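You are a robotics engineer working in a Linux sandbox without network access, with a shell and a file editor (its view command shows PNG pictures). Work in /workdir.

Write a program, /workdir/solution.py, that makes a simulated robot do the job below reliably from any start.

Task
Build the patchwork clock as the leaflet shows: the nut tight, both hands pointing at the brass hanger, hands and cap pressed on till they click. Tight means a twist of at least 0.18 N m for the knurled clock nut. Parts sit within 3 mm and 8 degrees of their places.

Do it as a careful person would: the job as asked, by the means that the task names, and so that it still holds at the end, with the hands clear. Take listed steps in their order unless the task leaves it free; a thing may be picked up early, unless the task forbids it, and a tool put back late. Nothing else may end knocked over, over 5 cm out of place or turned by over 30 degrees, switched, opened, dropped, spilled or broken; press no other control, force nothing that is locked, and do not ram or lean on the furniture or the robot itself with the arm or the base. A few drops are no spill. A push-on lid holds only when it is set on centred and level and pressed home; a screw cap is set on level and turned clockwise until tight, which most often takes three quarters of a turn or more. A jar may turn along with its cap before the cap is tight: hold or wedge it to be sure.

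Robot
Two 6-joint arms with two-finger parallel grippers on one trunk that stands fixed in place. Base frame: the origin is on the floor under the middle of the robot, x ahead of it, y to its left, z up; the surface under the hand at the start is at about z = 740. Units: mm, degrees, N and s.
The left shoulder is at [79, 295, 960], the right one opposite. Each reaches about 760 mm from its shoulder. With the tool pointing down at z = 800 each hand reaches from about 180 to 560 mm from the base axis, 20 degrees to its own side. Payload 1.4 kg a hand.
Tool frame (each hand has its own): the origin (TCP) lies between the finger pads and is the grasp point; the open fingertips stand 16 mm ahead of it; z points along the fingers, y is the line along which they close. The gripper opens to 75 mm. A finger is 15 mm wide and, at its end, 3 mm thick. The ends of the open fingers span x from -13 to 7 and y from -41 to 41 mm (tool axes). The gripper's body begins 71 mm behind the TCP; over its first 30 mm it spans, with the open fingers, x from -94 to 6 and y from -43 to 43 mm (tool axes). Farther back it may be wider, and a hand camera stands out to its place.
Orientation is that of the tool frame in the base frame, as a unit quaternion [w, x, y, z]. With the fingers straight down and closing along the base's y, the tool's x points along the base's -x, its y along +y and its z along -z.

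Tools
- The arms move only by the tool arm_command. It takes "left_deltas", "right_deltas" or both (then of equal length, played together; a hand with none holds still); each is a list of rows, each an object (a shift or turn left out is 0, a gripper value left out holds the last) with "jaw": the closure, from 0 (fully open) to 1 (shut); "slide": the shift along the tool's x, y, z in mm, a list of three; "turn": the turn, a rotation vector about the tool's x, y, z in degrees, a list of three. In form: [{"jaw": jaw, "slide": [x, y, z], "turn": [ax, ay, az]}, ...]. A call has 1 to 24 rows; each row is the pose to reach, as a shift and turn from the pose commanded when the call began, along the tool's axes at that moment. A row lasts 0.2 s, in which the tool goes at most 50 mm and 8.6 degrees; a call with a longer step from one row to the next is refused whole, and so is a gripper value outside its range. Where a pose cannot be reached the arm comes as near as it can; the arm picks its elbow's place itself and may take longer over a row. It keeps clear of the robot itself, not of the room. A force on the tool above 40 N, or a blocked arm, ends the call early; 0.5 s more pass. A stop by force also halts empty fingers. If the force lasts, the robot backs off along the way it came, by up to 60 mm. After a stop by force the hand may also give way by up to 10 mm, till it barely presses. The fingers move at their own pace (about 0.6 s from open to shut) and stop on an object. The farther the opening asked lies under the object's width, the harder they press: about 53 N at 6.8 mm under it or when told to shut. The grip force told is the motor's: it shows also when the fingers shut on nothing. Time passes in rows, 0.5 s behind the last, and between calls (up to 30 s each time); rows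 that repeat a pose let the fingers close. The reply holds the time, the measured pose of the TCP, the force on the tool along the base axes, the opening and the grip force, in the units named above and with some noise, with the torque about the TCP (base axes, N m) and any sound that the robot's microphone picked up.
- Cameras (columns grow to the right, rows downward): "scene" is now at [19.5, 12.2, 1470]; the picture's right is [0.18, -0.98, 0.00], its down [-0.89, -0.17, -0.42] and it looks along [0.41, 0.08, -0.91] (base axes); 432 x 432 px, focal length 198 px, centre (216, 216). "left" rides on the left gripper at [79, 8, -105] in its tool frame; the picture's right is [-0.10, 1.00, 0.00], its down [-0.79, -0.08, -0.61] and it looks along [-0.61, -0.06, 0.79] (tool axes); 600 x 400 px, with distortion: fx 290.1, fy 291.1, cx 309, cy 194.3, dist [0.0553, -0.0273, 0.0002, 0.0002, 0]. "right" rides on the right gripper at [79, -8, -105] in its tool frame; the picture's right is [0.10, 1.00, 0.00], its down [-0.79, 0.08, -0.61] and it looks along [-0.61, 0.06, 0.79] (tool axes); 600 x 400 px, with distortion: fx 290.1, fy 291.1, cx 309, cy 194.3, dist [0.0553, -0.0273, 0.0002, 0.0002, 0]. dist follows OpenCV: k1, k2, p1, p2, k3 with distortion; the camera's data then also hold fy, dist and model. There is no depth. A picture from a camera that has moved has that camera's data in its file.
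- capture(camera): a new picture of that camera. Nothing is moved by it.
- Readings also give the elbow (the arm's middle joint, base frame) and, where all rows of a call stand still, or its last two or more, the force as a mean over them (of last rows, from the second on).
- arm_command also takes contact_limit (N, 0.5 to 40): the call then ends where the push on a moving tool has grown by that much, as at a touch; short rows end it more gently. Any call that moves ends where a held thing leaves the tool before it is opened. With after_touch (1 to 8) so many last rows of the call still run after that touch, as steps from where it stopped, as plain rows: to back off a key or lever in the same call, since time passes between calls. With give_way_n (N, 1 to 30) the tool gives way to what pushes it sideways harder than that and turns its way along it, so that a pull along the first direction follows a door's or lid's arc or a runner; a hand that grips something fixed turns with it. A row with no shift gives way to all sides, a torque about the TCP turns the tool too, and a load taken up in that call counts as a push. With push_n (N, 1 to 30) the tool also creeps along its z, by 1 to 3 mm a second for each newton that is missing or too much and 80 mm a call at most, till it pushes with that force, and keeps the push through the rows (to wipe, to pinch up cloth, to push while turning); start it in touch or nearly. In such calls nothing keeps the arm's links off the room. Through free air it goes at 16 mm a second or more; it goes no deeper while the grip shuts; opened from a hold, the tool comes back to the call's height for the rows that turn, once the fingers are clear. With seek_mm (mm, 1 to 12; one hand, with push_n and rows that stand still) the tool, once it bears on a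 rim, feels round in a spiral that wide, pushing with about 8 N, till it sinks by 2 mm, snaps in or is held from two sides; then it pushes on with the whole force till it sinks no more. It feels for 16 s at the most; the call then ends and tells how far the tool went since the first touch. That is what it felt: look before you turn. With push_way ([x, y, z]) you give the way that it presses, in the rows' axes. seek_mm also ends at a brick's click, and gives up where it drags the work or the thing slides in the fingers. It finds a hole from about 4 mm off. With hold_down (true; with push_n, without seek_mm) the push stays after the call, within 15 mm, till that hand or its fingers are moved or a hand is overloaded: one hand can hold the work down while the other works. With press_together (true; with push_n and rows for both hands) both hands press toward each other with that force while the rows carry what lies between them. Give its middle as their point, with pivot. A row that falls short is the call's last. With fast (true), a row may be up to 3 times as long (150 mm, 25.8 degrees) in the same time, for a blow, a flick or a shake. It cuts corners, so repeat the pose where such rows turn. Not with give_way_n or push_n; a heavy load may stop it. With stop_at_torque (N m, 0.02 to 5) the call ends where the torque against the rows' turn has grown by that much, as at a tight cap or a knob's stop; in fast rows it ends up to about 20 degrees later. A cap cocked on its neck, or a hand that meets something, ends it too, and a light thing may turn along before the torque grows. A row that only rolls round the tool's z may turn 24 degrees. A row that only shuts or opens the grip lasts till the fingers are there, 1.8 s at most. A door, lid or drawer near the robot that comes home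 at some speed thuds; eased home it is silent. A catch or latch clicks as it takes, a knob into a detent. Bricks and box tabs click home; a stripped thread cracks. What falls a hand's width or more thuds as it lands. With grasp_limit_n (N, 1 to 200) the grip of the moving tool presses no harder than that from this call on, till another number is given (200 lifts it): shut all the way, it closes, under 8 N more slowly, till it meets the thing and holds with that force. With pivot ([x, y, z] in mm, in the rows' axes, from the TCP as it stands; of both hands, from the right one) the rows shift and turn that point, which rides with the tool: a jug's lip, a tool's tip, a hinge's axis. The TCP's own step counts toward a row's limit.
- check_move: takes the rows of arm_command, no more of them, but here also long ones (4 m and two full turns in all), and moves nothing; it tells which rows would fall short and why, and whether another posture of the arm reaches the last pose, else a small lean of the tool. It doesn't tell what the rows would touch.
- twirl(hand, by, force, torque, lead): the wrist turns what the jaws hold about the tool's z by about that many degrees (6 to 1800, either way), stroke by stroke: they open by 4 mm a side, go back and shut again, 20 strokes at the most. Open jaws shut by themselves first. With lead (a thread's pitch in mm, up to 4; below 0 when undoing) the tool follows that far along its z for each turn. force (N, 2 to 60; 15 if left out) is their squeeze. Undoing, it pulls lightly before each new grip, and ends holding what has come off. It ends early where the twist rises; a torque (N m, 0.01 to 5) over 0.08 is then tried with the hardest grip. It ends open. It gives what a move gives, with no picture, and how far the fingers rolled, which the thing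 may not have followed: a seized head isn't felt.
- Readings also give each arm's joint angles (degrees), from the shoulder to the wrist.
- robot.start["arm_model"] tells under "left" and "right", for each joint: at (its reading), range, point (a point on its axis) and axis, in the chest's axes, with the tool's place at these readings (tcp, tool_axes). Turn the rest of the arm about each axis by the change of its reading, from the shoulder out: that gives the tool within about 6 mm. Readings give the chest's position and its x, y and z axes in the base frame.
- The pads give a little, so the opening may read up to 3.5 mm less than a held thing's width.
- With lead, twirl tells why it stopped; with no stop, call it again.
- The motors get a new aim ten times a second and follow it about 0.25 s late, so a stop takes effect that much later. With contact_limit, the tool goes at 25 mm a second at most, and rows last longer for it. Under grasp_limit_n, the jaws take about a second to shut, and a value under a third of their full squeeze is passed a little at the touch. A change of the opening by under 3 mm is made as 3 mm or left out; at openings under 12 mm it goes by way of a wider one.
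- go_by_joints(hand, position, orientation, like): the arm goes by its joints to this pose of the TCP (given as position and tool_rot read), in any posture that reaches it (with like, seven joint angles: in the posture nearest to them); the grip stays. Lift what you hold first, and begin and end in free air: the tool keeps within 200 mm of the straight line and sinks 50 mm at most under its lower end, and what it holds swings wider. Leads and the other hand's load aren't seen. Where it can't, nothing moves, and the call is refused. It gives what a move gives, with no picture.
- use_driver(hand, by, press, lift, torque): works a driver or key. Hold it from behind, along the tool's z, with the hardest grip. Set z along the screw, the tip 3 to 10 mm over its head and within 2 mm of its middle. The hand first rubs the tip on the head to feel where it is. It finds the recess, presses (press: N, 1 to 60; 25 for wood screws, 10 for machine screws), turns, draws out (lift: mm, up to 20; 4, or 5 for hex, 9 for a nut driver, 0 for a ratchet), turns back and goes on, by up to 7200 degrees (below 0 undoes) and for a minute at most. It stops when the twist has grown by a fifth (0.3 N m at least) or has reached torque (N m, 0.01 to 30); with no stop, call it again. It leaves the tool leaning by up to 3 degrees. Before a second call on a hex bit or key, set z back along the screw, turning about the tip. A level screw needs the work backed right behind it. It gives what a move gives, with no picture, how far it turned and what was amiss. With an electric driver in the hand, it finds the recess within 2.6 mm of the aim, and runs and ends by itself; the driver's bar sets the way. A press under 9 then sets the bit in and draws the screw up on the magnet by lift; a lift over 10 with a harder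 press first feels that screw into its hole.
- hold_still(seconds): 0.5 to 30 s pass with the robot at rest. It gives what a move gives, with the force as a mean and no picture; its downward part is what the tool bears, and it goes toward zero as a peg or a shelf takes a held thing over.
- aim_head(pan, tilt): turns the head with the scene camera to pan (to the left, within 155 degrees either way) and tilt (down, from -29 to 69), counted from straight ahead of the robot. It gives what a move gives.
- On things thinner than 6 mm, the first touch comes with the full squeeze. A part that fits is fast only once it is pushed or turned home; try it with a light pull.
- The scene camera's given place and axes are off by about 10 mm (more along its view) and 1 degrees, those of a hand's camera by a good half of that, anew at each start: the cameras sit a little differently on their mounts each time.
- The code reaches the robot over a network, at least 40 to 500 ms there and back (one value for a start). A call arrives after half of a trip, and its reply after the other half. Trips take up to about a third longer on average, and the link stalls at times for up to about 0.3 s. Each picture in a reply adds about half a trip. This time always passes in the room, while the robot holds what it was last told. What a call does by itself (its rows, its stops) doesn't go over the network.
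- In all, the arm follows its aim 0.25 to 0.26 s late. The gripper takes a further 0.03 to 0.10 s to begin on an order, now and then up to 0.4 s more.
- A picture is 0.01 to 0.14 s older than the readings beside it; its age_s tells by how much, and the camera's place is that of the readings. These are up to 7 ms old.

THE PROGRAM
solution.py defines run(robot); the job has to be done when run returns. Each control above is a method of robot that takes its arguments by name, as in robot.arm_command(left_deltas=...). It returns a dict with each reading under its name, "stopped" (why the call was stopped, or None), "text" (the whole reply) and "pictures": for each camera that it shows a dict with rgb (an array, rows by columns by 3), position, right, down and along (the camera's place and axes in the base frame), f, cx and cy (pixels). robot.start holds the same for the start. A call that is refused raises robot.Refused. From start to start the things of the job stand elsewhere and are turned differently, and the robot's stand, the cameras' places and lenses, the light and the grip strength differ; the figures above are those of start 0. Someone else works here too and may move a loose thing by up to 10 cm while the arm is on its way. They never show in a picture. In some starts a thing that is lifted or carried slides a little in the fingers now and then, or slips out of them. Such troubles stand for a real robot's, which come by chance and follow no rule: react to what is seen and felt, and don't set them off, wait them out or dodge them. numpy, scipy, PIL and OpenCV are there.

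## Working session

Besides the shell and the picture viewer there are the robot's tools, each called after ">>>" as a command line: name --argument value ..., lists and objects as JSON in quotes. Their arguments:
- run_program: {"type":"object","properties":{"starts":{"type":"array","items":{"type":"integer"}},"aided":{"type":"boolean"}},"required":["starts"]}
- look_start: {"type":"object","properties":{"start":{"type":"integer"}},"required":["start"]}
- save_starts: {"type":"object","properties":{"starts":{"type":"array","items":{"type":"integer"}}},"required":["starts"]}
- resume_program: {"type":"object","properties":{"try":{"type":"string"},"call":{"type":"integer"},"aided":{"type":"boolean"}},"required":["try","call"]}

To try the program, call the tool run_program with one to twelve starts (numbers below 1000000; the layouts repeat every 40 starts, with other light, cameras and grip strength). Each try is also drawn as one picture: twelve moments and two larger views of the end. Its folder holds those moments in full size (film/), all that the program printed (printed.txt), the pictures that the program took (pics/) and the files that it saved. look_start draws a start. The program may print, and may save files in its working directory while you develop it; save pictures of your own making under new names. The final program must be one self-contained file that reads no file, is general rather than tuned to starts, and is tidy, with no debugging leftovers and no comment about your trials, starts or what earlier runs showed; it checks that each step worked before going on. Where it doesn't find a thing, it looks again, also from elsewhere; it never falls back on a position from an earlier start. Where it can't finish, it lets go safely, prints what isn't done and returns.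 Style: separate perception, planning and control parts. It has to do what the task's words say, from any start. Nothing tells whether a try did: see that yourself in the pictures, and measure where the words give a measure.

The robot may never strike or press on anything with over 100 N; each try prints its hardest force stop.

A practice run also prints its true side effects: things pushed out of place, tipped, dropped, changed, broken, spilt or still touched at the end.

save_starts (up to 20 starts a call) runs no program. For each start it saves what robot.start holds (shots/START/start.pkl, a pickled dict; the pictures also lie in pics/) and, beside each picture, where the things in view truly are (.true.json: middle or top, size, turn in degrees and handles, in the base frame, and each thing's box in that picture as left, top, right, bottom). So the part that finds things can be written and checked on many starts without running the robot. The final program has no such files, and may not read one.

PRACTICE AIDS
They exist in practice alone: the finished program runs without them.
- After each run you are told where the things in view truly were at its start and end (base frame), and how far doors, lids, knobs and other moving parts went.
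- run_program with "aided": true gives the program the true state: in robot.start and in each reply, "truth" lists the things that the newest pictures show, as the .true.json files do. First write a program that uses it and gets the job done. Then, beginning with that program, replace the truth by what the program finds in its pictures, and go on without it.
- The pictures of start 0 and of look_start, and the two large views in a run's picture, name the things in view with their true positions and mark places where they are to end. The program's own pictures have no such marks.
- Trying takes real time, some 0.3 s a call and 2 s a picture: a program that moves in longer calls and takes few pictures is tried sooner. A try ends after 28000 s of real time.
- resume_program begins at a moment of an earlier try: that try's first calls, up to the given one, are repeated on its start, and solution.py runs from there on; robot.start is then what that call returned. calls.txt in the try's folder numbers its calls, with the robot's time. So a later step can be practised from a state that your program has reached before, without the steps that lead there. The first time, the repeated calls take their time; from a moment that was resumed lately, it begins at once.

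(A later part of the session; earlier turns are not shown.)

```bash
cd /workdir; ls; wc -l src/*.py; cat build.py; cat main_all.py; cat hooks.py; cat lg; cat ed.py
```

```text
an1.py
an2.py
an3.py
an4.py
an5.py
an6.py
base0.py
base1.py
build.py
cal0.py
ctl0.py
dev.py
ed.py
fing0.py
fing1.py
fitplate.py
harness.py
hooks.py
kin0.py
lg
main1.py
main2.py
main_all.py
mont.py
pics
probe.py
reach.py
runs
sf.py
shapefit.py
shots
show.py
solution.py
src
start0
t1.py
t10.py
t11.py
t12.py
t13.py
t14.py
t15.py
t16.py
t2.py
t3.py
t4.py
t5.py
t6.py
t7.py
t8.py
t9.py
tmp
util.py
vis0.py
   194 src/a_geometry.py
   114 src/b_shapes.py
   565 src/c_perception.py
   427 src/d_planning.py
   242 src/e_control.py
   507 src/f_task.py
  2049 total
#!/usr/bin/env python
"""build.py [main.py] [runs/x/state_N.pkl]  ->  solution.py with the dev harness"""
import sys,glob,base64,zlib,re
src=''.join(open(f).read() for f in sorted(glob.glob('/workdir/src/*.py')))
if sys.argv[1:]==['final']:
    open('/workdir/solution.py','w').write(src);sys.exit()
main=[a for a in sys.argv[1:] if a.endswith('.py')] or ['main_all.py'];st=[a for a in sys.argv[1:] if a.endswith('.pkl')]
state='STATE=None;STATE_N=0\n'
if st: state='STATE=%r;STATE_N=%s\n'%(base64.b64encode(zlib.compress(open(st[0],'rb').read())).decode(),re.search(r'state_(\d+)',st[0])[1])
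open('/workdir/solution.py','w').write(src+open('/workdir/harness.py').read()+state+open('/workdir/hooks.py').read()+open(main[0]).read())
def main(b):
    if not STATE: b.take_stock()
    b.build()
def hooks():
    def rel(b): return b.scene.plate.inverse() @ b.hold.where
    def on_seat(b):
        r = rel(b)
        if b.hold.kind.is_petal: r = min(PETAL_SEATS, key=lambda s: np.linalg.norm(s.p - r.p)).inverse() @ r
        return pz(r)
    def true_rel(b):
        T = getattr(SPY, 'truth', None) or []
        P = [t for t in T if 'plate' in t['name']]
        if not P: return ''
        y = P[0]['yaw'] + 90; P = level_pose([*(np.array(P[0]['centre'][:2]) - 15 * rot_z(y)[:2, 0]), 764], y)
        t = min(T, key=lambda t: np.linalg.norm(np.array(t['centre']) - b.hold.where.p) + 99 * (b.hold.kind.name.split()[0] not in t['name']))
        r = P.inverse() @ level_pose(np.array(t['centre']) - UP * t['size'][2] / 2, t['yaw'] + 90)
        if b.hold.kind.is_hand: r = r @ Pose([-(b.hold.kind.radius - 9) / 2, 0, 0])
        if b.hold.kind.is_petal: r = min(PETAL_SEATS, key=lambda s: np.linalg.norm(s.p - r.p)).inverse() @ r
        return f'TRUE {r.p.round(1)} {r.yaw:.0f} tilt {t["tilt"]}'
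    wrap_('Builder', 'take_stock', None, lambda r, c, b: (log('offsets', [a.kin.offsets for a in b.arms], 'plate', b.scene.plate.p, b.scene.plate.yaw), [log(' part', p.kind.name, p.pose.p, round(p.pose.yaw)) for p in b.scene.loose]))
    wrap_(None, 'plan_carry', lambda *a, **k: (checkpoint(B, 'plan ' + (a[2][0].kind.name if a[2] else '-')), time.process_time())[1],
          lambda r, c, *a, **k: log('PLAN', r and (r.part.kind.name, r.start.arm.side, 'lean', r.start.grip.lean, 'exact', r.start.grip.exact, 'cramp %.0f' % r.start.cramp, 'from', r.part.pose.p, 'to', r.end.pose.p, 'seat' if r.seat else 'RELAY', 'q', r.start.q.round(), r.end.q.round()), '%.1fs' % (time.process_time() - c)))
    wrap_('Builder', 'sight_part', lambda b, arm, part: part.pose, lambda r, c, b, arm, part: log(' sight', c.step_to(r)))
    wrap_('Hold', 'measure', None, lambda r, c, h, v, *a, **k: log('  hold', pz(h.tool_for(Pose()).inverse().inverse() @ h.grip.tool.inverse()), 'ag %.2f' % h.agreement, 'w', h.arm.opening))
    wrap_('Builder', 'sight_plate', lambda b, *a, **k: b.scene.plate, lambda r, c, b, *a, **k: log('  plate', c.step_to(b.scene.plate)))
    wrap_('Builder', 'observe', None, lambda r, c, b, *a, **k: log(' on seat', on_seat(b), true_rel(b)))
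    wrap_('Arm', 'can_reach', None, lambda r, c, *a, **k: log('  can_reach', r))
    wrap_('Arm', 'step', lambda a, t, w: a.reading.copy(), lambda r, c, a, t, w: log('   step', *[f'J{j+1}{"+" if w[j] > 0 else "-"} want {t[j]:.2f} got {a.reading[j] - c[j]:.2f} (bias {a.bias[j]:.2f} lag {a.step_lag[j]:.2f})' for j in np.flatnonzero(w)], 'others %.2f' % abs((a.reading - c)[w == 0]).max()))
    wrap_('Arm', 'poise', lambda *a: SPY.n, lambda r, c, a, p, place, *x: log('  poised in', SPY.n - c, a.misses(p, place)[[0, 3]], 'gap %.1f' % (a.tool(p)[2] - place[2])))
    wrap_('Search', 'next_stroke', None, lambda r, c, s, o, h, *a: log(' STROKE from', o, 'to', r[:2], 'handy', h[:2]))
    wrap_('Arm', 'drag', lambda a, *x: a.reading.copy(), lambda r, c, a, p, sh, f: log('   drag pull %.1f' % f, 'moved', a.reading - c))
    wrap_('Arm', 'line', None, lambda r, c, a, goal, *x, **k: log('   line miss', goal.step_to(a.tool), 'F', a.force))
    wrap_('Arm', 'sink', None, lambda r, c, a, p, h, *x, **k: log('  sink left %.2f' % (a.tool(p)[2] - h), B.hold and on_seat(B)))
    wrap_('Arm', 'squeeze', None, lambda r, c, a, f: log(' squeeze', a.opening))
    wrap_('Builder', 'travel', None, lambda r, c, b, a, goal, *x, **k: log('  travel miss', a.side, goal.step_to(a.tool)))
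    for n in ('pick', 'set_down', 'fit_petal', 'enter', 'release', 'fit_on_shaft', 'free_hands', 'search', 'inspect', 'review_plate', 'sweep'):
        wrap_('Builder', n, lambda b, *a, n=n, **k: (log(n.upper()), n.startswith('fit') and checkpoint(b, n)), None)
    wrap_(None, 'find_strays', None, lambda r, c, v, k, *a: log(' STRAYS', k.name, [(p.p, round(p.tilt), round(p.yaw)) for p in r]))
    wrap_('Builder', 'carry')
    wrap_('Arm', 'twist', None, lambda r, c, a, p, ang, push=0, **k: push and log('TWIST', ang, push, 'J6 defl %.2f' % (a.command - a.slack)[5], 'T', a.torque, 'F', a.force, 'w', a.opening, 'at', B.scene.plate.inverse()(a.tool(p))))
    wrap_('Builder', 'grip_nut', None, lambda r, c, b, st: log('GRIP', b.scene.plate.inverse()(st.arm.tool(r)), 'yaw %.1f' % b.scene.plate.yaw, tr('plate', 'd clock nut')))
    wrap_('Builder', 'is_seated', None, lambda r, c, b, *a, **k: log(' SEATED', r))
    wrap_(None, 'fit_part', None, lambda r, c, v, kind, start, *a, **k: log('    fit', kind.name, fz(r), (start.inverse() @ r.pose).p, to_rotvec(start.R.T @ r.pose.R)))
    wrap_(None, 'fit_plate', None, lambda r, c, *a, **k: log('    fit plate', fz(r)) if B.scene.loose or B.scene.built else None)
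HOOKS.append(hooks)
_run = run
def run(robot):
    global SPY, B
    SPY = Spy(robot, STATE_N); install(); t = time.process_time()
    try:
        if STATE:
            B = load_state(zlib.decompress(base64.b64decode(STATE)), SPY)
            for a in B.arms:
                if a.lag.ndim == 2: a.bias, a.lag = a.lag[0].copy(), a.lag[1].copy(); a.step_lag = a.FRICTION - 0.05
        else:
            B = Builder(SPY)
        main(B)
    except Exception:
        log(traceback.format_exc()); print(traceback.format_exc()[-700:])
    try: checkpoint(B, 'end')
    except Exception as e: print('no checkpoint', e)
    print('calls', SPY.n, 'clock', SPY.clock, 'cpu %.0f' % (time.process_time() - t))
def tr(*names): return [(t['centre'], t['yaw'], t['tilt']) for n in names for t in getattr(SPY, 'truth', []) if n in t['name']]
#!/bin/bash
# lg run pattern [from] : filtered log
f=$(ls -d /workdir/runs/$1*|head -1)/log.txt
awk -F'[[ ]' -v a=${3:-0} -v b=${4:-99999} '($2+0>=a && $2+0<=b) || !/^\[/' $f | grep -E "$2" | sed -E "s/array\(|np.float64\(|'|\)//g; s/ +/ /g" | cut -c1-${W:-170}
def sub(f,a,b,cnt=1):
    s=open(f).read();assert a in s,(f,a);open(f,'w').write(s.replace(a,b,cnt))
def between(f,a,b,new):
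    s=open(f).read();i=s.index(a);j=s.index(b,i) if b else len(s);open(f,'w').write(s[:i]+new+s[j:])
A,B,C,D,E,F=['/workdir/src/'+n for n in ('a_geometry.py','b_shapes.py','c_perception.py','d_planning.py','e_control.py','f_task.py')]
```

```bash
cd /workdir; cat src/a_geometry.py src/b_shapes.py
```

```text
import itertools

import cv2
import numpy as np
from scipy.optimize import least_squares

# ======================================================================== geometry

UP = np.array([0.0, 0.0, 1.0])
TOOL_DOWN = np.diag([-1.0, 1.0, -1.0])


def rot_x(deg):
    c, s = np.cos(np.radians(deg)), np.sin(np.radians(deg))
    return np.array([[1, 0, 0], [0, c, -s], [0, s, c]])


def rot_y(deg):
    c, s = np.cos(np.radians(deg)), np.sin(np.radians(deg))
    return np.array([[c, 0, s], [0, 1, 0], [-s, 0, c]])


def rot_z(deg):
    c, s = np.cos(np.radians(deg)), np.sin(np.radians(deg))
    return np.array([[c, -s, 0], [s, c, 0], [0, 0, 1]])


def from_rotvec(deg):
    return cv2.Rodrigues(np.radians(np.asarray(deg, float)))[0]


def to_rotvec(R):
    axis = np.array([R[2, 1] - R[1, 2], R[0, 2] - R[2, 0], R[1, 0] - R[0, 1]]) / 2
    sine, cosine = np.linalg.norm(axis), (np.trace(R) - 1) / 2
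    if sine < 1e-4 and cosine < 0:
        return np.degrees(cv2.Rodrigues(R)[0].ravel())
    return axis * np.degrees(np.arctan2(sine, cosine)) / max(sine, 1e-12)


def from_quaternion(quat):
    w, *v = np.asarray(quat, float) / np.linalg.norm(quat)
    K = np.array([[0, -v[2], v[1]], [v[2], 0, -v[0]], [-v[1], v[0], 0]])
    return np.eye(3) + 2 * w * K + 2 * K @ K


def to_quaternion(R):
    turn = np.radians(to_rotvec(R))
    angle = np.linalg.norm(turn)
    return [float(np.cos(angle / 2)), *map(float, turn * np.sin(angle / 2) / max(angle, 1e-12))]


def nearest_rotation(M):
    u, _, v = np.linalg.svd(M)
    return u @ v


def wrap(deg):
    return (deg + 180.0) % 360.0 - 180.0


def bearing(v):
    return float(np.degrees(np.arctan2(v[1], v[0])))


def flat_distance(a, b):
    return float(np.hypot(a[0] - b[0], a[1] - b[1]))


class Pose:
    """A rigid frame: origin p (mm) and axes R (columns) in its parent frame."""

    def __init__(self, p=(0, 0, 0), R=None):
        self.p = np.array(p, float)
        self.R = np.eye(3) if R is None else R

    def __matmul__(self, other):
        return Pose(self.p + self.R @ other.p, self.R @ other.R)

    def __call__(self, points):
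        return np.asarray(points, float) @ self.R.T + self.p

    def inverse(self):
        return Pose(-self.R.T @ self.p, self.R.T)

    def shifted(self, offset):
        return Pose(self.p + offset, self.R)

    def raised(self, height):
        return self.shifted(UP * height)

    def nudged(self, step):
        """Shifted by step[:3] and turned about its own origin by step[3:], in the parent's axes."""
        return Pose(self.p + step[:3], from_rotvec(step[3:]) @ self.R)

    def step_to(self, other):
        return np.r_[other.p - self.p, to_rotvec(other.R @ self.R.T)]

    @property
    def yaw(self):
        return bearing(self.R[:, 0])

    @property
    def tilt(self):
        return float(np.degrees(np.arccos(np.clip(self.R[2, 2], -1, 1))))


def level_pose(p, yaw):
    return Pose(p, rot_z(yaw))


class Kinematics:
    """Closed-form kinematics of one arm. Joints: base, shoulder, elbow, wrist pitch, wrist yaw, roll."""

    SHOULDER_OUT = 20.0
    UPPER_ARM = 264.0
    FOREARM = np.array([245.0, 0.0, 60.0])
    WRIST = 74.0
    HAND = np.array([166.3, 0.0, -44.0])
    FLANGE_TO_TOOL = np.array([[0.0, 0, 1], [0, 1, 0], [-1, 0, 0]])

    def __init__(self, side):
        self.sign = 1 if side == "right" else -1
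        self.base = np.array([60.0, -300.0 * self.sign, 960.0])
        self.low = np.array([-148.0, -88, -68, -88, -88, -118])
        self.high = np.array([148.0, 118, 85, 88, 88, 118])
        self.offsets = np.zeros(6)      # true joint angles less the readings

    def joints_from_reading(self, angles):
        s = self.sign
        return np.array([s * angles[0], angles[1], angles[3] - 90, angles[4], s * (90 - angles[5]), s * angles[6]])

    def reading_from_joints(self, q):
        s = self.sign
        return [float(v) for v in (s * q[0], q[1], 0, q[2] + 90, q[3], 90 - s * q[4], s * q[5])]

    def chain(self, q):
        """The tool's pose, and a point and the direction of each joint's axis."""
        R1 = rot_z(q[0])
        R2 = R1 @ rot_y(q[1])
        R3 = R2 @ rot_y(q[2])
        R4 = R3 @ rot_y(q[3])
        R5 = R4 @ rot_z(q[4])
        R6 = R5 @ rot_x(q[5])
        shoulder = self.base + R1[:, 0] * self.SHOULDER_OUT
        elbow = shoulder + R2[:, 2] * self.UPPER_ARM
        pitch = elbow + R3 @ self.FOREARM
        wrist = pitch + R4[:, 0] * self.WRIST
        points = np.array([self.base, shoulder, elbow, pitch, wrist, wrist])
        axes = np.array([UP, R1[:, 1], R1[:, 1], R1[:, 1], R4[:, 2], R5[:, 0]])
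        return Pose(wrist + R6 @ self.HAND, R6 @ self.FLANGE_TO_TOOL), points, axes

    def forward(self, q):
        return self.chain(q)[0]

    def jacobian(self, q, point=None):
        """Shift of a point on the tool (mm) and turn of the tool (degrees) for each degree of each joint."""
        tool, points, axes = self.chain(q)
        point = tool.p if point is None else point
        return np.vstack([np.cross(axes, point - points).T * np.pi / 180, axes.T])

    def inverse(self, tool):
        """The joints for a pose, whatever their ranges; the arm is stretched out toward a pose beyond its reach."""
        flange = tool.R @ self.FLANGE_TO_TOOL.T
        wrist = tool.p - flange @ self.HAND - self.base
        q1 = bearing(wrist)
        M = rot_z(-q1) @ flange
        pitch = np.arctan2(-M[2, 0], M[0, 0])
        x = np.hypot(wrist[0], wrist[1]) - self.SHOULDER_OUT - self.WRIST * np.cos(pitch)
        z = wrist[2] + self.WRIST * np.sin(pitch)
        a, b = self.UPPER_ARM, np.hypot(*self.FOREARM[::2])
        span = min(max(np.hypot(x, z), 40), a + b - 0.1)
        q2 = np.arctan2(x, z) - np.arccos((a * a + span * span - b * b) / (2 * a * span))
        q3 = np.pi - np.arccos((a * a + b * b - span * span) / (2 * a * b)) - np.arctan2(*self.FOREARM[::2])
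        q5, q6 = np.arcsin(min(max(M[1, 0], -1), 1)), np.arctan2(-M[1, 2], M[1, 1])
        return np.r_[q1, np.degrees([q2, q3, pitch - q2 - q3, q5, q6])]

    def margin(self, q):
        """Degrees left to the nearest end of a joint's range."""
        return float(min((q - self.offsets - self.low).min(), (self.high + self.offsets - q).min()))

    def nearest(self, tool, point):
        """Joints for a pose; where it is out of reach, the tool leans so that the point on it keeps its place."""
        q, low, high = self.inverse(tool), self.low + self.offsets + 3, self.high + self.offsets - 3
        if self.margin(q) >= 3:
            return q
        q, weight = np.clip(q, low, high), np.array([1, 1, 1, 0.15, 0.15, 0.15])
        for _ in range(15):
            now = self.forward(q)
            error = np.r_[tool(point) - now(point), to_rotvec(tool.R @ now.R.T)] * weight
            J = self.jacobian(q, now(point)) * weight[:, None]
            pull = J.T @ error
            J[:, ((q <= low) & (pull < 0)) | ((q >= high) & (pull > 0))] = 0
            q = np.clip(q + np.clip(np.linalg.solve(J.T @ J + 0.01 * np.eye(6), J.T @ error), -8, 8), low, high)
        return q


# ======================================================================== the kit and the gripper


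def prism(outline, bottom, top):
    outline = np.asarray(outline, float)
    return np.vstack([np.c_[outline, np.full(len(outline), float(z))] for z in (bottom, top)])


def mirrored(half):
    return list(half) + [(x, -y) for x, y in reversed(half) if y]


def circle(radius, corners=24):
    a = np.arange(corners) * 2 * np.pi / corners
    return radius * np.c_[np.cos(a), np.sin(a)]


def cylinder(radius, bottom, top, corners=24):
    return prism(circle(radius, corners), bottom, top)


class Kind:
    """A sort of part, as convex solids. Its frame lies in its underside, x toward a wide end or a point."""

    def __init__(self, name, colour, solids, hole=0.0, count=1):
        self.name, self.colour, self.solids, self.hole, self.count = name, colour, solids, hole, count
        points = np.vstack(solids)
        self.height = float(points[:, 2].max())
        self.radius = float(np.hypot(points[:, 0], points[:, 1]).max())
        self.is_petal, self.is_hand = name.endswith("petal"), name.endswith("hand")
        self.is_round = not (self.is_petal or self.is_hand)
        self.depth_spread = 1.5 if self.is_petal else 0.1       # only a large outline tells how far away it is
        self.middle = np.array([0.35 * self.radius if self.is_hand else 4.0 * self.is_petal, 0, self.height / 2])

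    def overturned(self, pose):
        """The pose with the same outline and the other side up."""
        return pose @ Pose(UP * (10.5 if self.is_petal else self.height), rot_x(180))

    def at(self, pose):
        return [pose(solid) for solid in self.solids]


PETAL_OUTLINE = np.array(mirrored([(-29.45, 5.8), (18.7, 18.65), (23.4, 16.9), (27.2, 11.7), (29.45, 3.8)]))
PETAL_BODY = np.vstack([prism(PETAL_OUTLINE, 0, 10.5), prism(0.4 * PETAL_OUTLINE, 11.5, 12)])
PETAL_COLOURS = ("red", "yellow", "green", "blue", "purple", "pink")
PETALS = [Kind(colour + " petal", colour, [PETAL_BODY], count=2) for colour in PETAL_COLOURS]
HUB = cylinder(9.0, 0, 6.2)
MEDALLION = Kind("medallion", "cream", [cylinder(28.0, 0, 8, 36)], hole=5.3)
NUT = Kind("nut", "brass", [cylinder(12.6, 0, 8)], hole=5.2)
HOUR_HAND = Kind("hour hand", "black", [HUB, prism(mirrored([(7, 3.05), (35, 6), (50, 0)]), 0.6, 2)], hole=3.55)
MINUTE_HAND = Kind("minute hand", "black", [HUB, prism(mirrored([(7, 3.0), (53.3, 4), (76, 0)]), 0.6, 2)], hole=2.55)
CAP = Kind("cap", "orange", [np.vstack([cylinder(7.3, 0, 8), cylinder(3.6, 9.2, 9.5, 12)])], hole=1.5)
KINDS = [*PETALS, MEDALLION, NUT, HOUR_HAND, MINUTE_HAND, CAP]

# The plate's frame lies in its face, at the shaft, with x toward the hanger.
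TABLE_HEIGHT = 740.0
FACE_HEIGHT = TABLE_HEIGHT + 23.5
PLATE_RADIUS = 94.0
PLATE_DISC = np.vstack([cylinder(PLATE_RADIUS, -6.8, -0.9, 96), cylinder(PLATE_RADIUS - 0.9, -7.7, 0, 96)])
HANGER = prism(mirrored([(90, 11), (113, 11), (118.5, 9.5), (122.5, 5.5), (124, 0)]), -5.5, -2.5)
RIB_HEIGHT = 5.4
RIBS = [prism(mirrored([(47.45, 2), (66.8, 2)]), 0, RIB_HEIGHT) @ rot_z(-30 * hour).T for hour in range(12)]
PETAL_SEATS = [level_pose(rot_z(-30 * hour)[:, 0] * 53.5, -30 * hour) for hour in range(12)]
SHAFT_STEPS = [(1.2, 50.5), (2.25, 45.0), (3.25, 36.0), (4.9, 26.5)]        # the radius and the top of each
SHAFT = [cylinder(radius, 0, top, 12) for radius, top in SHAFT_STEPS]
SHAFT_HEIGHT = SHAFT_STEPS[0][1]
SEATS = {kind: PETAL_SEATS[hour::6] for hour, kind in enumerate(PETALS)}
SEATS.update({kind: [Pose([0, 0, height])] for kind, height in (
    (MEDALLION, 12.0), (NUT, 20.0), (HOUR_HAND, 29.0), (MINUTE_HAND, 38.0), (CAP, 45.0))})

# One finger in tool axes, y counted from its pad: the edges that the hand camera sees, and its bulk.
FINGER_EDGES = np.array([[5.64, 17.05, -34.5], [5.61, 12.05, -22.5], [5.45, 7.67, -11.6], [5.44, 2.73, 15.86],
                         [4.54, 0.34, 16.03], [-5.62, 0.28, 15.94], [-18.41, 0.25, 1.66], [-28.4, 0.92, -9.5],
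                         [-49.51, 2.18, -34.5]])
FINGER_SOLIDS = [np.array([[5.5, 0, 16], [5.5, 2.8, 16], [-5.6, 0, 16], [-5.6, 2.8, 16],
                           [5.5, 0, -11.6], [5.5, 7.7, -11.6], [-30, 0, -11.6], [-30, 7.7, -11.6]]),
                 np.array([[5.5, 0, -11.6], [5.5, 7.7, -11.6], [-30, 0, -11.6], [-30, 7.7, -11.6],
                           [6, 0, -72], [6, 34, -62], [6, 34, -72], [-82, 0, -72], [-82, 24, -72]])]
PAD_OUTLINE = np.array([[5.5, 0, -11.6], [5.5, 0, 16], [-5.6, 0, 16], [-30, 0, -11.6]])
PALM = prism(mirrored([(-94, 48), (10, 48)]), -100, -63)
CAMERA_BODY = np.array([[x, y, z] for y in (-30, 30) for x, z in ((62, -118), (96, -92), (110, -110), (76, -136))])
# What the robot keeps apart: points of the hand, each with its least distance to the platform and to the arm's foot.
HAND_SPHERES = np.array([[x, side * y, z, platform, foot] for side in (-1, 1) for x, y, z, platform, foot in (
    (95, 12, -122, 15, 62), (-6, 34, 0, 25, 64), (-1, 53, -54, 19, 81), (-85, 50, -59, 22, 84), (-42, 16, -65, 57, 116))])
KEEP_OUT_MIDDLE, KEEP_OUT_HALF_SIZE = np.array([0, 0, 823.5]), np.array([157, 427, 30.5])
PLATFORM_CORNER = np.array([168.0, 420.0, 793.5])          # of the black platform on which the arms stand
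FINGERTIP = np.array([0.0, 0.0, 16.0])
FULL_OPENING = 75.0


def finger_points(points, opening):
    """The given points of a finger, for both fingers, in tool axes."""
    return [(points + [0, opening / 2, 0]) * [1, side, 1] for side in (-1, 1)]


def gripper_solids(opening):
    return [PALM] + [solid for piece in FINGER_SOLIDS for solid in finger_points(piece, opening)]


def filled(solid, steps):
    """Points on the straight lines between all corners of a convex solid."""
    a, b = np.triu_indices(len(solid), 1)
    points = np.linspace(solid[a], solid[b], steps).reshape(-1, 3)
    return np.unique(np.round(points / 1.5), axis=0) * 1.5


FINGER_CLOUD = np.vstack([FINGER_SOLIDS[0], filled(FINGER_SOLIDS[0], 7), filled(FINGER_SOLIDS[1], 7)])
BODY_CLOUD = np.vstack([filled(PALM, 5), filled(CAMERA_BODY, 4)])


def gripper_cloud(opening):
    return np.vstack([BODY_CLOUD, *finger_points(FINGER_CLOUD, opening)])
```

```bash
cd /workdir; cat src/d_planning.py
```

```text
# ======================================================================== planning

HOVER = 42.0            # height from which a part or a seat is looked at before going down to it
SIGHT_LINE = np.array([-0.33, 0.0, 0.944])      # in tool axes, from the camera past the fingers
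RELAY_COST = 14.0       # what setting a part down and gripping it anew is worth, in the units of a stance's cost


class Part:
    """A loose part and where it was last seen."""

    def __init__(self, kind, pose):
        self.kind, self.pose = kind, pose

    @property
    def on_table(self):
        return self.pose.p[2] < TABLE_HEIGHT + 6 and self.pose.tilt < 4


class Heights:
    """A map of how high things stand, each grown sideways by a margin."""

    CELL = 2.0

    def __init__(self, solids, margin):
        self.grid = np.full((500, 900), TABLE_HEIGHT, np.float32)
        for solid in sorted(solids, key=lambda s: s[:, 2].max()):
            outline, top = cv2.convexHull(self.cells(solid)[:, ::-1].astype(np.int32)), float(solid[:, 2].max())
            cv2.fillConvexPoly(self.grid, outline, top)
            cv2.polylines(self.grid, [outline], True, top, max(int(2 * margin / self.CELL), 1))

    def cells(self, points):
        return np.clip(np.round(points[:, :2] / self.CELL).astype(int) + [0, 450], 0, [499, 899])

    def clearance(self, points):
        return float((points[:, 2] - self.grid[tuple(self.cells(points).T)]).min())


class Scene:
    """What is known of the table: the plate, the parts built onto it, and the loose parts."""

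    def __init__(self):
        self.plate = None
        self.built = []
        self.loose = []
        self.blocked = []                               # stances that the robot's body is in the way of
        self.spread = np.zeros((0, 2), np.float32)

    @property
    def level_plate(self):
        return level_pose([*self.plate.p[:2], FACE_HEIGHT], self.plate.yaw)

    @property
    def safe_x(self):
        """How far out the tool may cross the table without nearing the leaflet behind the plate."""
        return 440.0 if self.plate is None else self.plate.p[0] + 60

    def plate_solids(self, bare=False):
        if self.plate is None:
            return []
        on_it = [] if bare else RIBS + [solid for kind, seat in self.built for solid in kind.at(seat)]
        return [self.level_plate(solid) for solid in [PLATE_DISC, HANGER, *SHAFT, *on_it]]

    def solids(self, without=None, bare=False):
        return self.plate_solids(bare) + [s for p in self.loose if p is not without for s in p.kind.at(p.pose)]

    def missing(self, kind):
        """How many parts of a kind are unaccounted for."""
        return kind.count - sum(part.kind is kind for part in self.loose) - sum(k is kind for k, _ in self.built)

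    def free_seats(self, kind):
        return [seat for seat in SEATS[kind] if all(seat is not taken for _, taken in self.built)]

    def alike(self, kind):
        """The solids of the known things that have this kind's colour."""
        placed = [(k, self.level_plate @ seat) for k, seat in self.built] + [(p.kind, p.pose) for p in self.loose]
        fixed = [self.level_plate(solid) for solid in (HANGER, *SHAFT)]
        return fixed + [solid for k, pose in placed if k.colour == kind.colour for solid in k.at(pose)]

    def free_spots(self, part):
        """Places between the things seen on the table that leave room around this part."""
        hull = cv2.convexHull(self.spread)
        spots = []
        for x in np.arange(250.0, self.safe_x + 60, 20):
            for y in np.arange(-420.0, 480, 20):
                room = min([flat_distance((x, y), other.pose.p) - other.kind.radius
                            for other in self.loose if other is not part]
                           + [flat_distance((x, y), self.plate.p) - PLATE_RADIUS - 20,
                              flat_distance((x, y), self.plate(HANGER.mean(0))) - 20]) - part.kind.radius
                if room > 12 and cv2.pointPolygonTest(hull, (x, y), True) > (part.kind.radius - 30):
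                    spots.append((np.array([x, y, TABLE_HEIGHT]), room))
        return spots


def body_clearance(kin, q):
    """Roughly how far the hand is from being held off by the robot's platform or by the foot of its own arm."""
    centres = kin.forward(q - kin.offsets)(HAND_SPHERES[:, :3])
    beyond = abs(centres - KEEP_OUT_MIDDLE) - KEEP_OUT_HALF_SIZE
    platform = np.linalg.norm(np.maximum(beyond, 0), axis=1) + np.minimum(beyond.max(1), 0)
    foot = np.hypot(np.linalg.norm((centres - kin.base)[:, :2], axis=1), np.maximum(centres[:, 2] - 975, 0))
    return float(min((platform - HAND_SPHERES[:, 3]).min(), (foot - HAND_SPHERES[:, 4]).min()))


class Grip:
    """The tool's pose in a part's frame; the tool leans about the closing line, which lies in the part's plane.

    line: the middle, the bearing and the length of that line; tips: their height over the part's underside;
    exact: whether the grip serves to fit the part.
    """

    def __init__(self, line, lean, tips=0.0, exact=True):
        middle, across, self.span = line
        self.lean, self.tips, self.exact = lean, tips, exact
        self.opening = min(self.span + 14, FULL_OPENING)
        leaning = rot_y(-lean) @ TOOL_DOWN
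        self.tool = level_pose([*middle, 0], across - 90) @ Pose(self.offset(leaning), leaning)

    def offset(self, leaning):
        pad = PAD_OUTLINE @ leaning.T
        lowest, chord = pad[:, 2].argmin(), 5.0 if self.span > 30 else 3.5
        ends = [np.interp(pad[lowest, 2] + chord, side[:, 2], side[:, 0]) for side in (pad[lowest::-1], pad[lowest:])]
        return [-np.mean(ends), 0, self.tips - pad[lowest, 2]]


class Pinch(Grip):
    """A grip from any side, with the ends of the pads at a height in the part, for a part that lies anyhow."""

    def offset(self, leaning):
        return UP * self.tips - leaning @ [-0.5, 0, 11.5]


def closing_lines(kind):
    """The lines along which the fingers can close on a part: those that serve to fit it, and the others."""
    if kind.is_round:
        return [((0, 0), 90, 2 * kind.radius)], []
    if kind.is_hand:
        return ([((0, 0), way + skew, 18.0) for way in (90, -90) for skew in (0, -20, 20)],
                [((0, 0), way + skew, 18.0) for way in (0, 180) for skew in (-45, -22, 0, 22, 45)])
    crosswise = [((-3.2, 5.6), 24, 57.5), ((14.9, 1.0), 75, 36.3)]
    return ([((0, 0), way, 58.9) for way in (0, 180)],
            [((x, y * side), way + across * side, span)
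             for (x, y), across, span in crosswise for side in (1, -1) for way in (0, 180)])


def grips_of(kind):
    """To be fitted, a petal is held by its top half, so that the inner finger stays clear of its neighbours."""
    best, others = closing_lines(kind)
    grips = [Grip(line, lean, 2.0, False) for line in others for lean in (-25, -15, 0, 25, 35, 40, 45)]
    for line, lean in itertools.product(best, range(-25, 46, 5)):
        if kind.is_petal:
            grips.append(Grip(line, lean, *((5.3, True) if 15 <= lean <= 35 else (2.0, False))))
        else:
            grips.append(Grip(line, lean))
    return grips


GRIPS = {kind: grips_of(kind) for kind in KINDS}
PINCHES = {kind: [Pinch(line, lean, kind.height / 2, False) for line in sum(closing_lines(kind), [])
                  for lean in range(-180, 180, 10)] for kind in KINDS}


class Stance:
    """An arm with a grip on a part in a given pose. Its cost is infinite where the arm can't do that."""

    def __init__(self, scene, arm, kind, pose, grip):
        self.arm, self.pose, self.grip = arm, pose, grip
        self.tool = pose @ grip.tool
        self.cost = np.inf
        lean, slope = -np.degrees(np.arcsin(np.clip(self.tool.R[2, :2], -1, 1)))
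        if self.tool.R[2, 2] > -0.6 or abs(slope) > 40 or pose.p[1] * arm.kin.sign > 140:
            return
        self.q = arm.kin.inverse(self.tool)
        if arm.kin.margin(self.q) < 5:
            return
        above = arm.kin.inverse(self.tool.raised(15))
        if arm.kin.margin(above) < 4:
            return
        self.cramp = max(20 - min(body_clearance(arm.kin, q) for q in (self.q, above)), 0)
        if self.cramp > 28 or any(arm is other.arm and np.linalg.norm(self.tool.step_to(other.tool)) < 2
                                  for other in scene.blocked):
            return
        body = self.tool(BODY_CLOUD)
        overhang = max(body[:, 0].max() - max(scene.safe_x + 90, pose.p[0] + 45), 0)
        overhang += max(abs(body[:, 1]).max() - max(520, abs(pose.p[1]) + 45), 0)
        sight = self.tool(arm.mount.p) - pose.p
        screened = max(PLATFORM_CORNER[0] + 20 - (pose.p + sight * (PLATFORM_CORNER[2] - pose.p[2]) / sight[2])[0], 0)
        self.cost = (0.3 * screened + 0.2 * abs(lean - (20 if kind.is_petal else 5)) + 0.3 * abs(slope) + 0.5 * overhang
                     + 3 * (not grip.exact) + 0.4 * max(14 - arm.kin.margin(self.q), 0) + 0.25 * max(-42 - self.q[2], 0)
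                     + 0.01 * abs(self.q[5]) + 0.03 * self.cramp ** 2)

    @property
    def hover(self):
        return self.tool.shifted([min(self.cramp, 25), 0, HOVER])

    def is_clear(self, heights, opening):
        fingers = np.vstack(finger_points(FINGER_CLOUD, opening))
        return heights.clearance(self.tool(fingers)) > -2 and heights.clearance(self.tool(BODY_CLOUD)) > 6


def turns_of(kind, pose, step=15):
    """The poses that are as good as this one."""
    return [pose @ level_pose([0, 0, 0], yaw) for yaw in range(0, 360, step)] if kind.is_round else [pose]


def stances(scene, arms, kind, poses, grips, heights, opening=None):
    found = [Stance(scene, arm, kind, pose, grip) for arm in arms for pose in poses for grip in grips]
    return sorted((s for s in found if s.cost < np.inf and s.is_clear(heights, opening or s.grip.opening)),
                  key=lambda s: s.cost)


def pick_stances(scene, arms, part):
    for bare, margin in ((False, 3), (False, 0), (True, 0)):
        heights = Heights(scene.solids(without=part, bare=bare), margin)
        grips = (GRIPS if part.on_table else PINCHES)[part.kind]
        found = stances(scene, arms, part.kind, turns_of(part.kind, part.pose), grips, heights)
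        if found:
            return found
    return []


def seat_stances(scene, arms, kind, seat):
    """Ways to hold a part at its seat. A petal that is out of level reach is canted, its near end first."""
    heights = Heights(scene.solids(bare=True), 1)
    grips = [grip for grip in GRIPS[kind] if grip.exact]
    pose = scene.level_plate @ seat
    for cant in (0, 3, 6, 9) if kind.is_petal else (0,):
        poses = [pose @ Pose([0, 0, 29 * np.sin(np.radians(cant))], rot_y(-cant))] if cant else turns_of(kind, pose)
        found = stances(scene, arms, kind, poses, grips, heights, grips[0].span + 3)
        if found:
            return found
    return []


class Plan:
    """One carry: a part goes from a stance to its seat or, with no seat, to a better place on the table."""

    def __init__(self, part, start, end, seat, cost):
        self.part, self.start, self.end, self.seat, self.cost = part, start, end, seat, cost


def best_pair(starts, ends):
    cheapest = {}
    for end in ends:
        cheapest.setdefault((end.arm, end.grip), end)
    pairs = [(start, cheapest[start.arm, start.grip]) for start in starts if (start.arm, start.grip) in cheapest]
    return min(pairs, key=lambda pair: pair[0].cost + 2 * pair[1].cost, default=None)


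def plan_relay(scene, part, starts, ends):
    """Where to set a part down so that one of the best grips for its seat can take it up."""
    def distinct(options, limit):
        chosen = {}
        for option in options:
            chosen.setdefault((option.arm, option.grip), option)
        return list(chosen.values())[:limit]

    kind, heights = part.kind, Heights(scene.solids(without=part), 8)
    ends = distinct([end for end in ends if end.cost < ends[0].cost + 3], 3)
    starts = distinct([start for start in starts if start.arm is ends[0].arm], 2) + distinct(starts, 3)

    def awkwardness(spot, room):
        return (sum(abs(flat_distance(spot, s.arm.kin.base) - 350) for s in (starts[-1], ends[0]))
                + 0.3 * flat_distance(spot, part.pose.p) - 3 * min(room, 45))

    best = None
    for count, (spot, _) in enumerate(sorted(scene.free_spots(part), key=lambda s: awkwardness(*s))[:150]):
        if best and count > 10:
            break
        poses = [level_pose(spot, yaw) for yaw in range(0, 360, 20)]
        for group in [poses] if kind.is_round else [[pose] for pose in poses]:
            downs, ups = ([(Stance(scene, s.arm, kind, pose, s.grip), s) for s in side for pose in group]
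                          for side in (starts, ends))
            downs, ups = ([(here.cost + there.cost, here, there) for here, there in side
                           if here.cost < np.inf and here.is_clear(heights, here.grip.opening)]
                          for side in (downs, ups))
            if downs and ups:
                (down_cost, down, start), (up_cost, _, _) = (min(side, key=lambda o: o[0]) for side in (downs, ups))
                if best is None or down_cost + 2 * up_cost < best.cost:
                    best = Plan(part, start, down, None, down_cost + 2 * up_cost)
    return best


def plan_righting(scene, part, starts):
    """Where to set down a part that lies anyhow, turned as near to upright as the hand can lean."""
    kind, heights = part.kind, Heights(scene.solids(without=part), 8)
    options = [(start.cost + 0.25 * abs(lean) + 0.4 * tilt + 0.6 * max(tilt - 35, 0), index, lean)
               for index, start in enumerate(starts) for lean in range(-35, 41, 5)
               for tilt in [abs(wrap(start.grip.lean - lean))]]
    spots = scene.free_spots(part)
    for cost, index, lean in sorted(options)[:40]:
        start = starts[index]
        arm, grip = start.arm, start.grip
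        turned = Pose(R=rot_y(-lean) @ TOOL_DOWN @ grip.tool.R.T)
        pads = (turned @ grip.tool)(np.vstack(finger_points(PAD_OUTLINE, grip.span)))
        turned = turned.raised(-np.vstack([pads, *kind.at(turned)])[:, 2].min())
        spots.sort(key=lambda s: abs(flat_distance(s[0], arm.kin.base) - 330) + 0.3 * flat_distance(s[0], part.pose.p)
                   - 3 * min(s[1], 45))
        poses = [level_pose(spot, yaw) @ turned for spot, _ in spots[:12] for yaw in range(0, 360, 30)]
        downs = stances(scene, [arm], kind, poses, [grip], heights)
        if downs:
            return Plan(part, start, downs[0], None, cost)
    return None


def plan_carry(scene, arms, parts, seats):
    """The next carry for these alike parts and their free seats; None if there is no way."""
    starts = {part: pick_stances(scene, arms, part) for part in parts}
    for part in parts:
        plan = None if part.on_table else plan_righting(scene, part, starts[part])
        if plan:
            return plan
    parts = [part for part in parts if part.on_table]
    if not parts:
        return None
    ends = {seat: seat_stances(scene, arms, parts[0].kind, seat) for seat in seats}
    options = []
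    for part in filter(starts.get, parts):
        for seat in filter(ends.get, seats):
            relay_cost = starts[part][0].cost + 2 * ends[seat][0].cost + RELAY_COST
            options.append((relay_cost - 2 * ends[seat][0].cost, part, seat, None))
            pair = best_pair(starts[part], ends[seat])
            if pair:
                options.append((pair[0].cost + 2 * (pair[1].cost - ends[seat][0].cost), part, seat, pair))

    def with_the_rest(option):
        rest = [other[0] for other in options if other[1] is not option[1] and other[2] is not option[2]]
        return 1.01 * option[0] + min(rest, default=0)

    for cost, part, seat, pair in sorted(options, key=with_the_rest):
        plan = Plan(part, *pair, seat, cost) if pair else plan_relay(scene, part, starts[part], ends[seat])
        if plan:
            return plan
    return None


def plan_strokes(scene, arms):
    """The stance from which the nut can be turned clockwise the farthest, and by how many degrees."""
    heights, best = Heights(scene.solids(bare=True), 1), (-np.inf, None, 0)
    seat = scene.level_plate @ SEATS[NUT][0]
    for arm, grip in itertools.product(arms, GRIPS[NUT]):
        ring = [Stance(scene, arm, NUT, seat @ level_pose([0, 0, 3], -yaw), grip) for yaw in range(0, 360, 10)]
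        good = [s.cost < 25 and s.cramp < 8 and arm.kin.margin(s.q) > 9 and s.is_clear(heights, 40) for s in ring]
        for first in np.flatnonzero(good):
            run = [ring[first]]
            while len(run) < 19 and good[(first + len(run)) % 36]:
                if abs(ring[(first + len(run)) % 36].q - run[-1].q).max() > 25:
                    break
                run.append(ring[(first + len(run)) % 36])
            worth = 10 * len(run) - 2 * abs(grip.lean) - 2 * np.mean([stance.cost for stance in run])
            if worth > best[0] and len(run) > 3:
                best = (worth, run[0], 10 * (len(run) - 1))
    return best[1:]


class Search:
    """Where a seat's mouth may truly lie around the place at which it is seen, given the strokes that missed it."""

    def __init__(self, clearance):
        steps = np.linspace(-3, 3, 41)
        self.spots = np.array([[x, y] for x in steps for y in steps])
        self.clearance = clearance
        self.odds = 1 / (1 + np.square(self.spots).sum(1) / 1.5) ** 3

    def passed(self, start, end):
        """How surely a stroke finds the mouth, for each place where it may lie."""
        stroke = (end - start)[:2]
        along = np.clip((self.spots - start[:2]) @ stroke / (stroke @ stroke + 1e-6), 0, 1)
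        return ramp(self.clearance - np.linalg.norm(start[:2] + np.outer(along, stroke) - self.spots, axis=1), 0, 0.8)

    def rule_out(self, start, end):
        self.odds *= 1 - 0.75 * self.passed(start, end)

    def next_stroke(self, start, handy, span):
        """The best end for a stroke, about a span from the middle; strokes along the handy way go the truest."""
        def promise(end):
            stroke = (end - start)[:2]
            return (self.odds @ self.passed(start, end)) * (1 + abs(stroke @ handy[:2]) / (np.linalg.norm(stroke) + 1))
        return max((span * rot_z(angle)[:, 0] for angle in range(0, 360, 8)), key=promise)


def view_poses(scene, arm, target, distance, lowest):
    """Tool poses, with their joints, from which a point shows in the free upper part of the picture."""
    found = []
    for lean in range(-20, 51, 10):
        for roll in range(-90, 91, 30):
            for aside in (-20, 0, 20):
                R = rot_z(bearing(target - arm.kin.base)) @ rot_x(aside) @ rot_y(-lean) @ rot_z(roll) @ TOOL_DOWN
                tool = Pose(target - distance * R @ SIGHT_LINE - R @ arm.mount.p, R)
                q = arm.kin.inverse(tool)
                if (arm.kin.margin(q) > 8 and tool.p[2] > lowest and body_clearance(arm.kin, q) > 25
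                        and 190 < tool.p[0] < scene.safe_x and -90 < -arm.kin.sign * tool.p[1] < 470):
                    slant = np.degrees(np.arccos(-(R @ SIGHT_LINE)[2]))
                    found.append((slant + 0.25 * abs(roll) + 0.3 * abs(aside), tool, q))
    return [(tool, q) for _, tool, q in sorted(found, key=lambda f: f[0])]


def varied(poses, count, trait):
    """Of (tool, joints) pairs, the first and those that differ the most from it and from each other in a trait."""
    chosen = poses[:1]
    while len(chosen) < min(count, len(poses)):
        chosen.append(max(poses, key=lambda pose: min(np.linalg.norm(trait(*pose) - trait(*c)) for c in chosen)))
    return [tool for tool, _ in sorted(chosen, key=lambda pose: pose[1][5])]


def air_path(scene, arm, goal, load):
    """Joint waypoints to a tool pose that keep the gripper, and the points of its load, over everything."""
    kin, start = arm.kin, arm.tool
    corners = [start, goal]
    if flat_distance(start.p, goal.p) > 110:
        corners[1:1] = [pose.shifted([np.clip(x, 300, scene.safe_x) - x, 0, 0])
                        for pose, x in ((pose, pose(FINGERTIP)[0]) for pose in (start, goal))]
    joints = [arm.q] + [kin.nearest(pose, FINGERTIP) for pose in corners[1:]]
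    poses = []
    for a, b, qa, qb in zip(corners, corners[1:], joints, joints[1:]):
        steps = int(max(np.linalg.norm(a.p - b.p) / 20, abs(qb - qa).max() / 6)) + 1
        for share in np.linspace(0, 1, steps + 1)[bool(poses):]:
            pose = kin.forward(qa + (qb - qa) * share)
            poses.append(pose.shifted(a(FINGERTIP) + (b(FINGERTIP) - a(FINGERTIP)) * share - pose(FINGERTIP)))
    heights = Heights(scene.solids(), 22)
    cloud = np.vstack([gripper_cloud(arm.opening), *load])
    need = np.array([max(14 - heights.clearance(pose(cloud)), 0) for pose in poses])
    apart = abs(np.subtract.outer(np.arange(len(poses)), np.arange(len(poses))))
    lift = np.maximum(need - 12 * np.maximum(apart - 2, 0), 0).max(1)
    poses = ([poses[0].raised(h) for h in np.arange(8, lift[0], 8)] + [p.raised(h) for p, h in zip(poses, lift)]
             + [poses[-1].raised(h) for h in np.arange(0, lift[-1], 8)[::-1]])
    return [kin.nearest(pose, FINGERTIP) for pose in poses]
```

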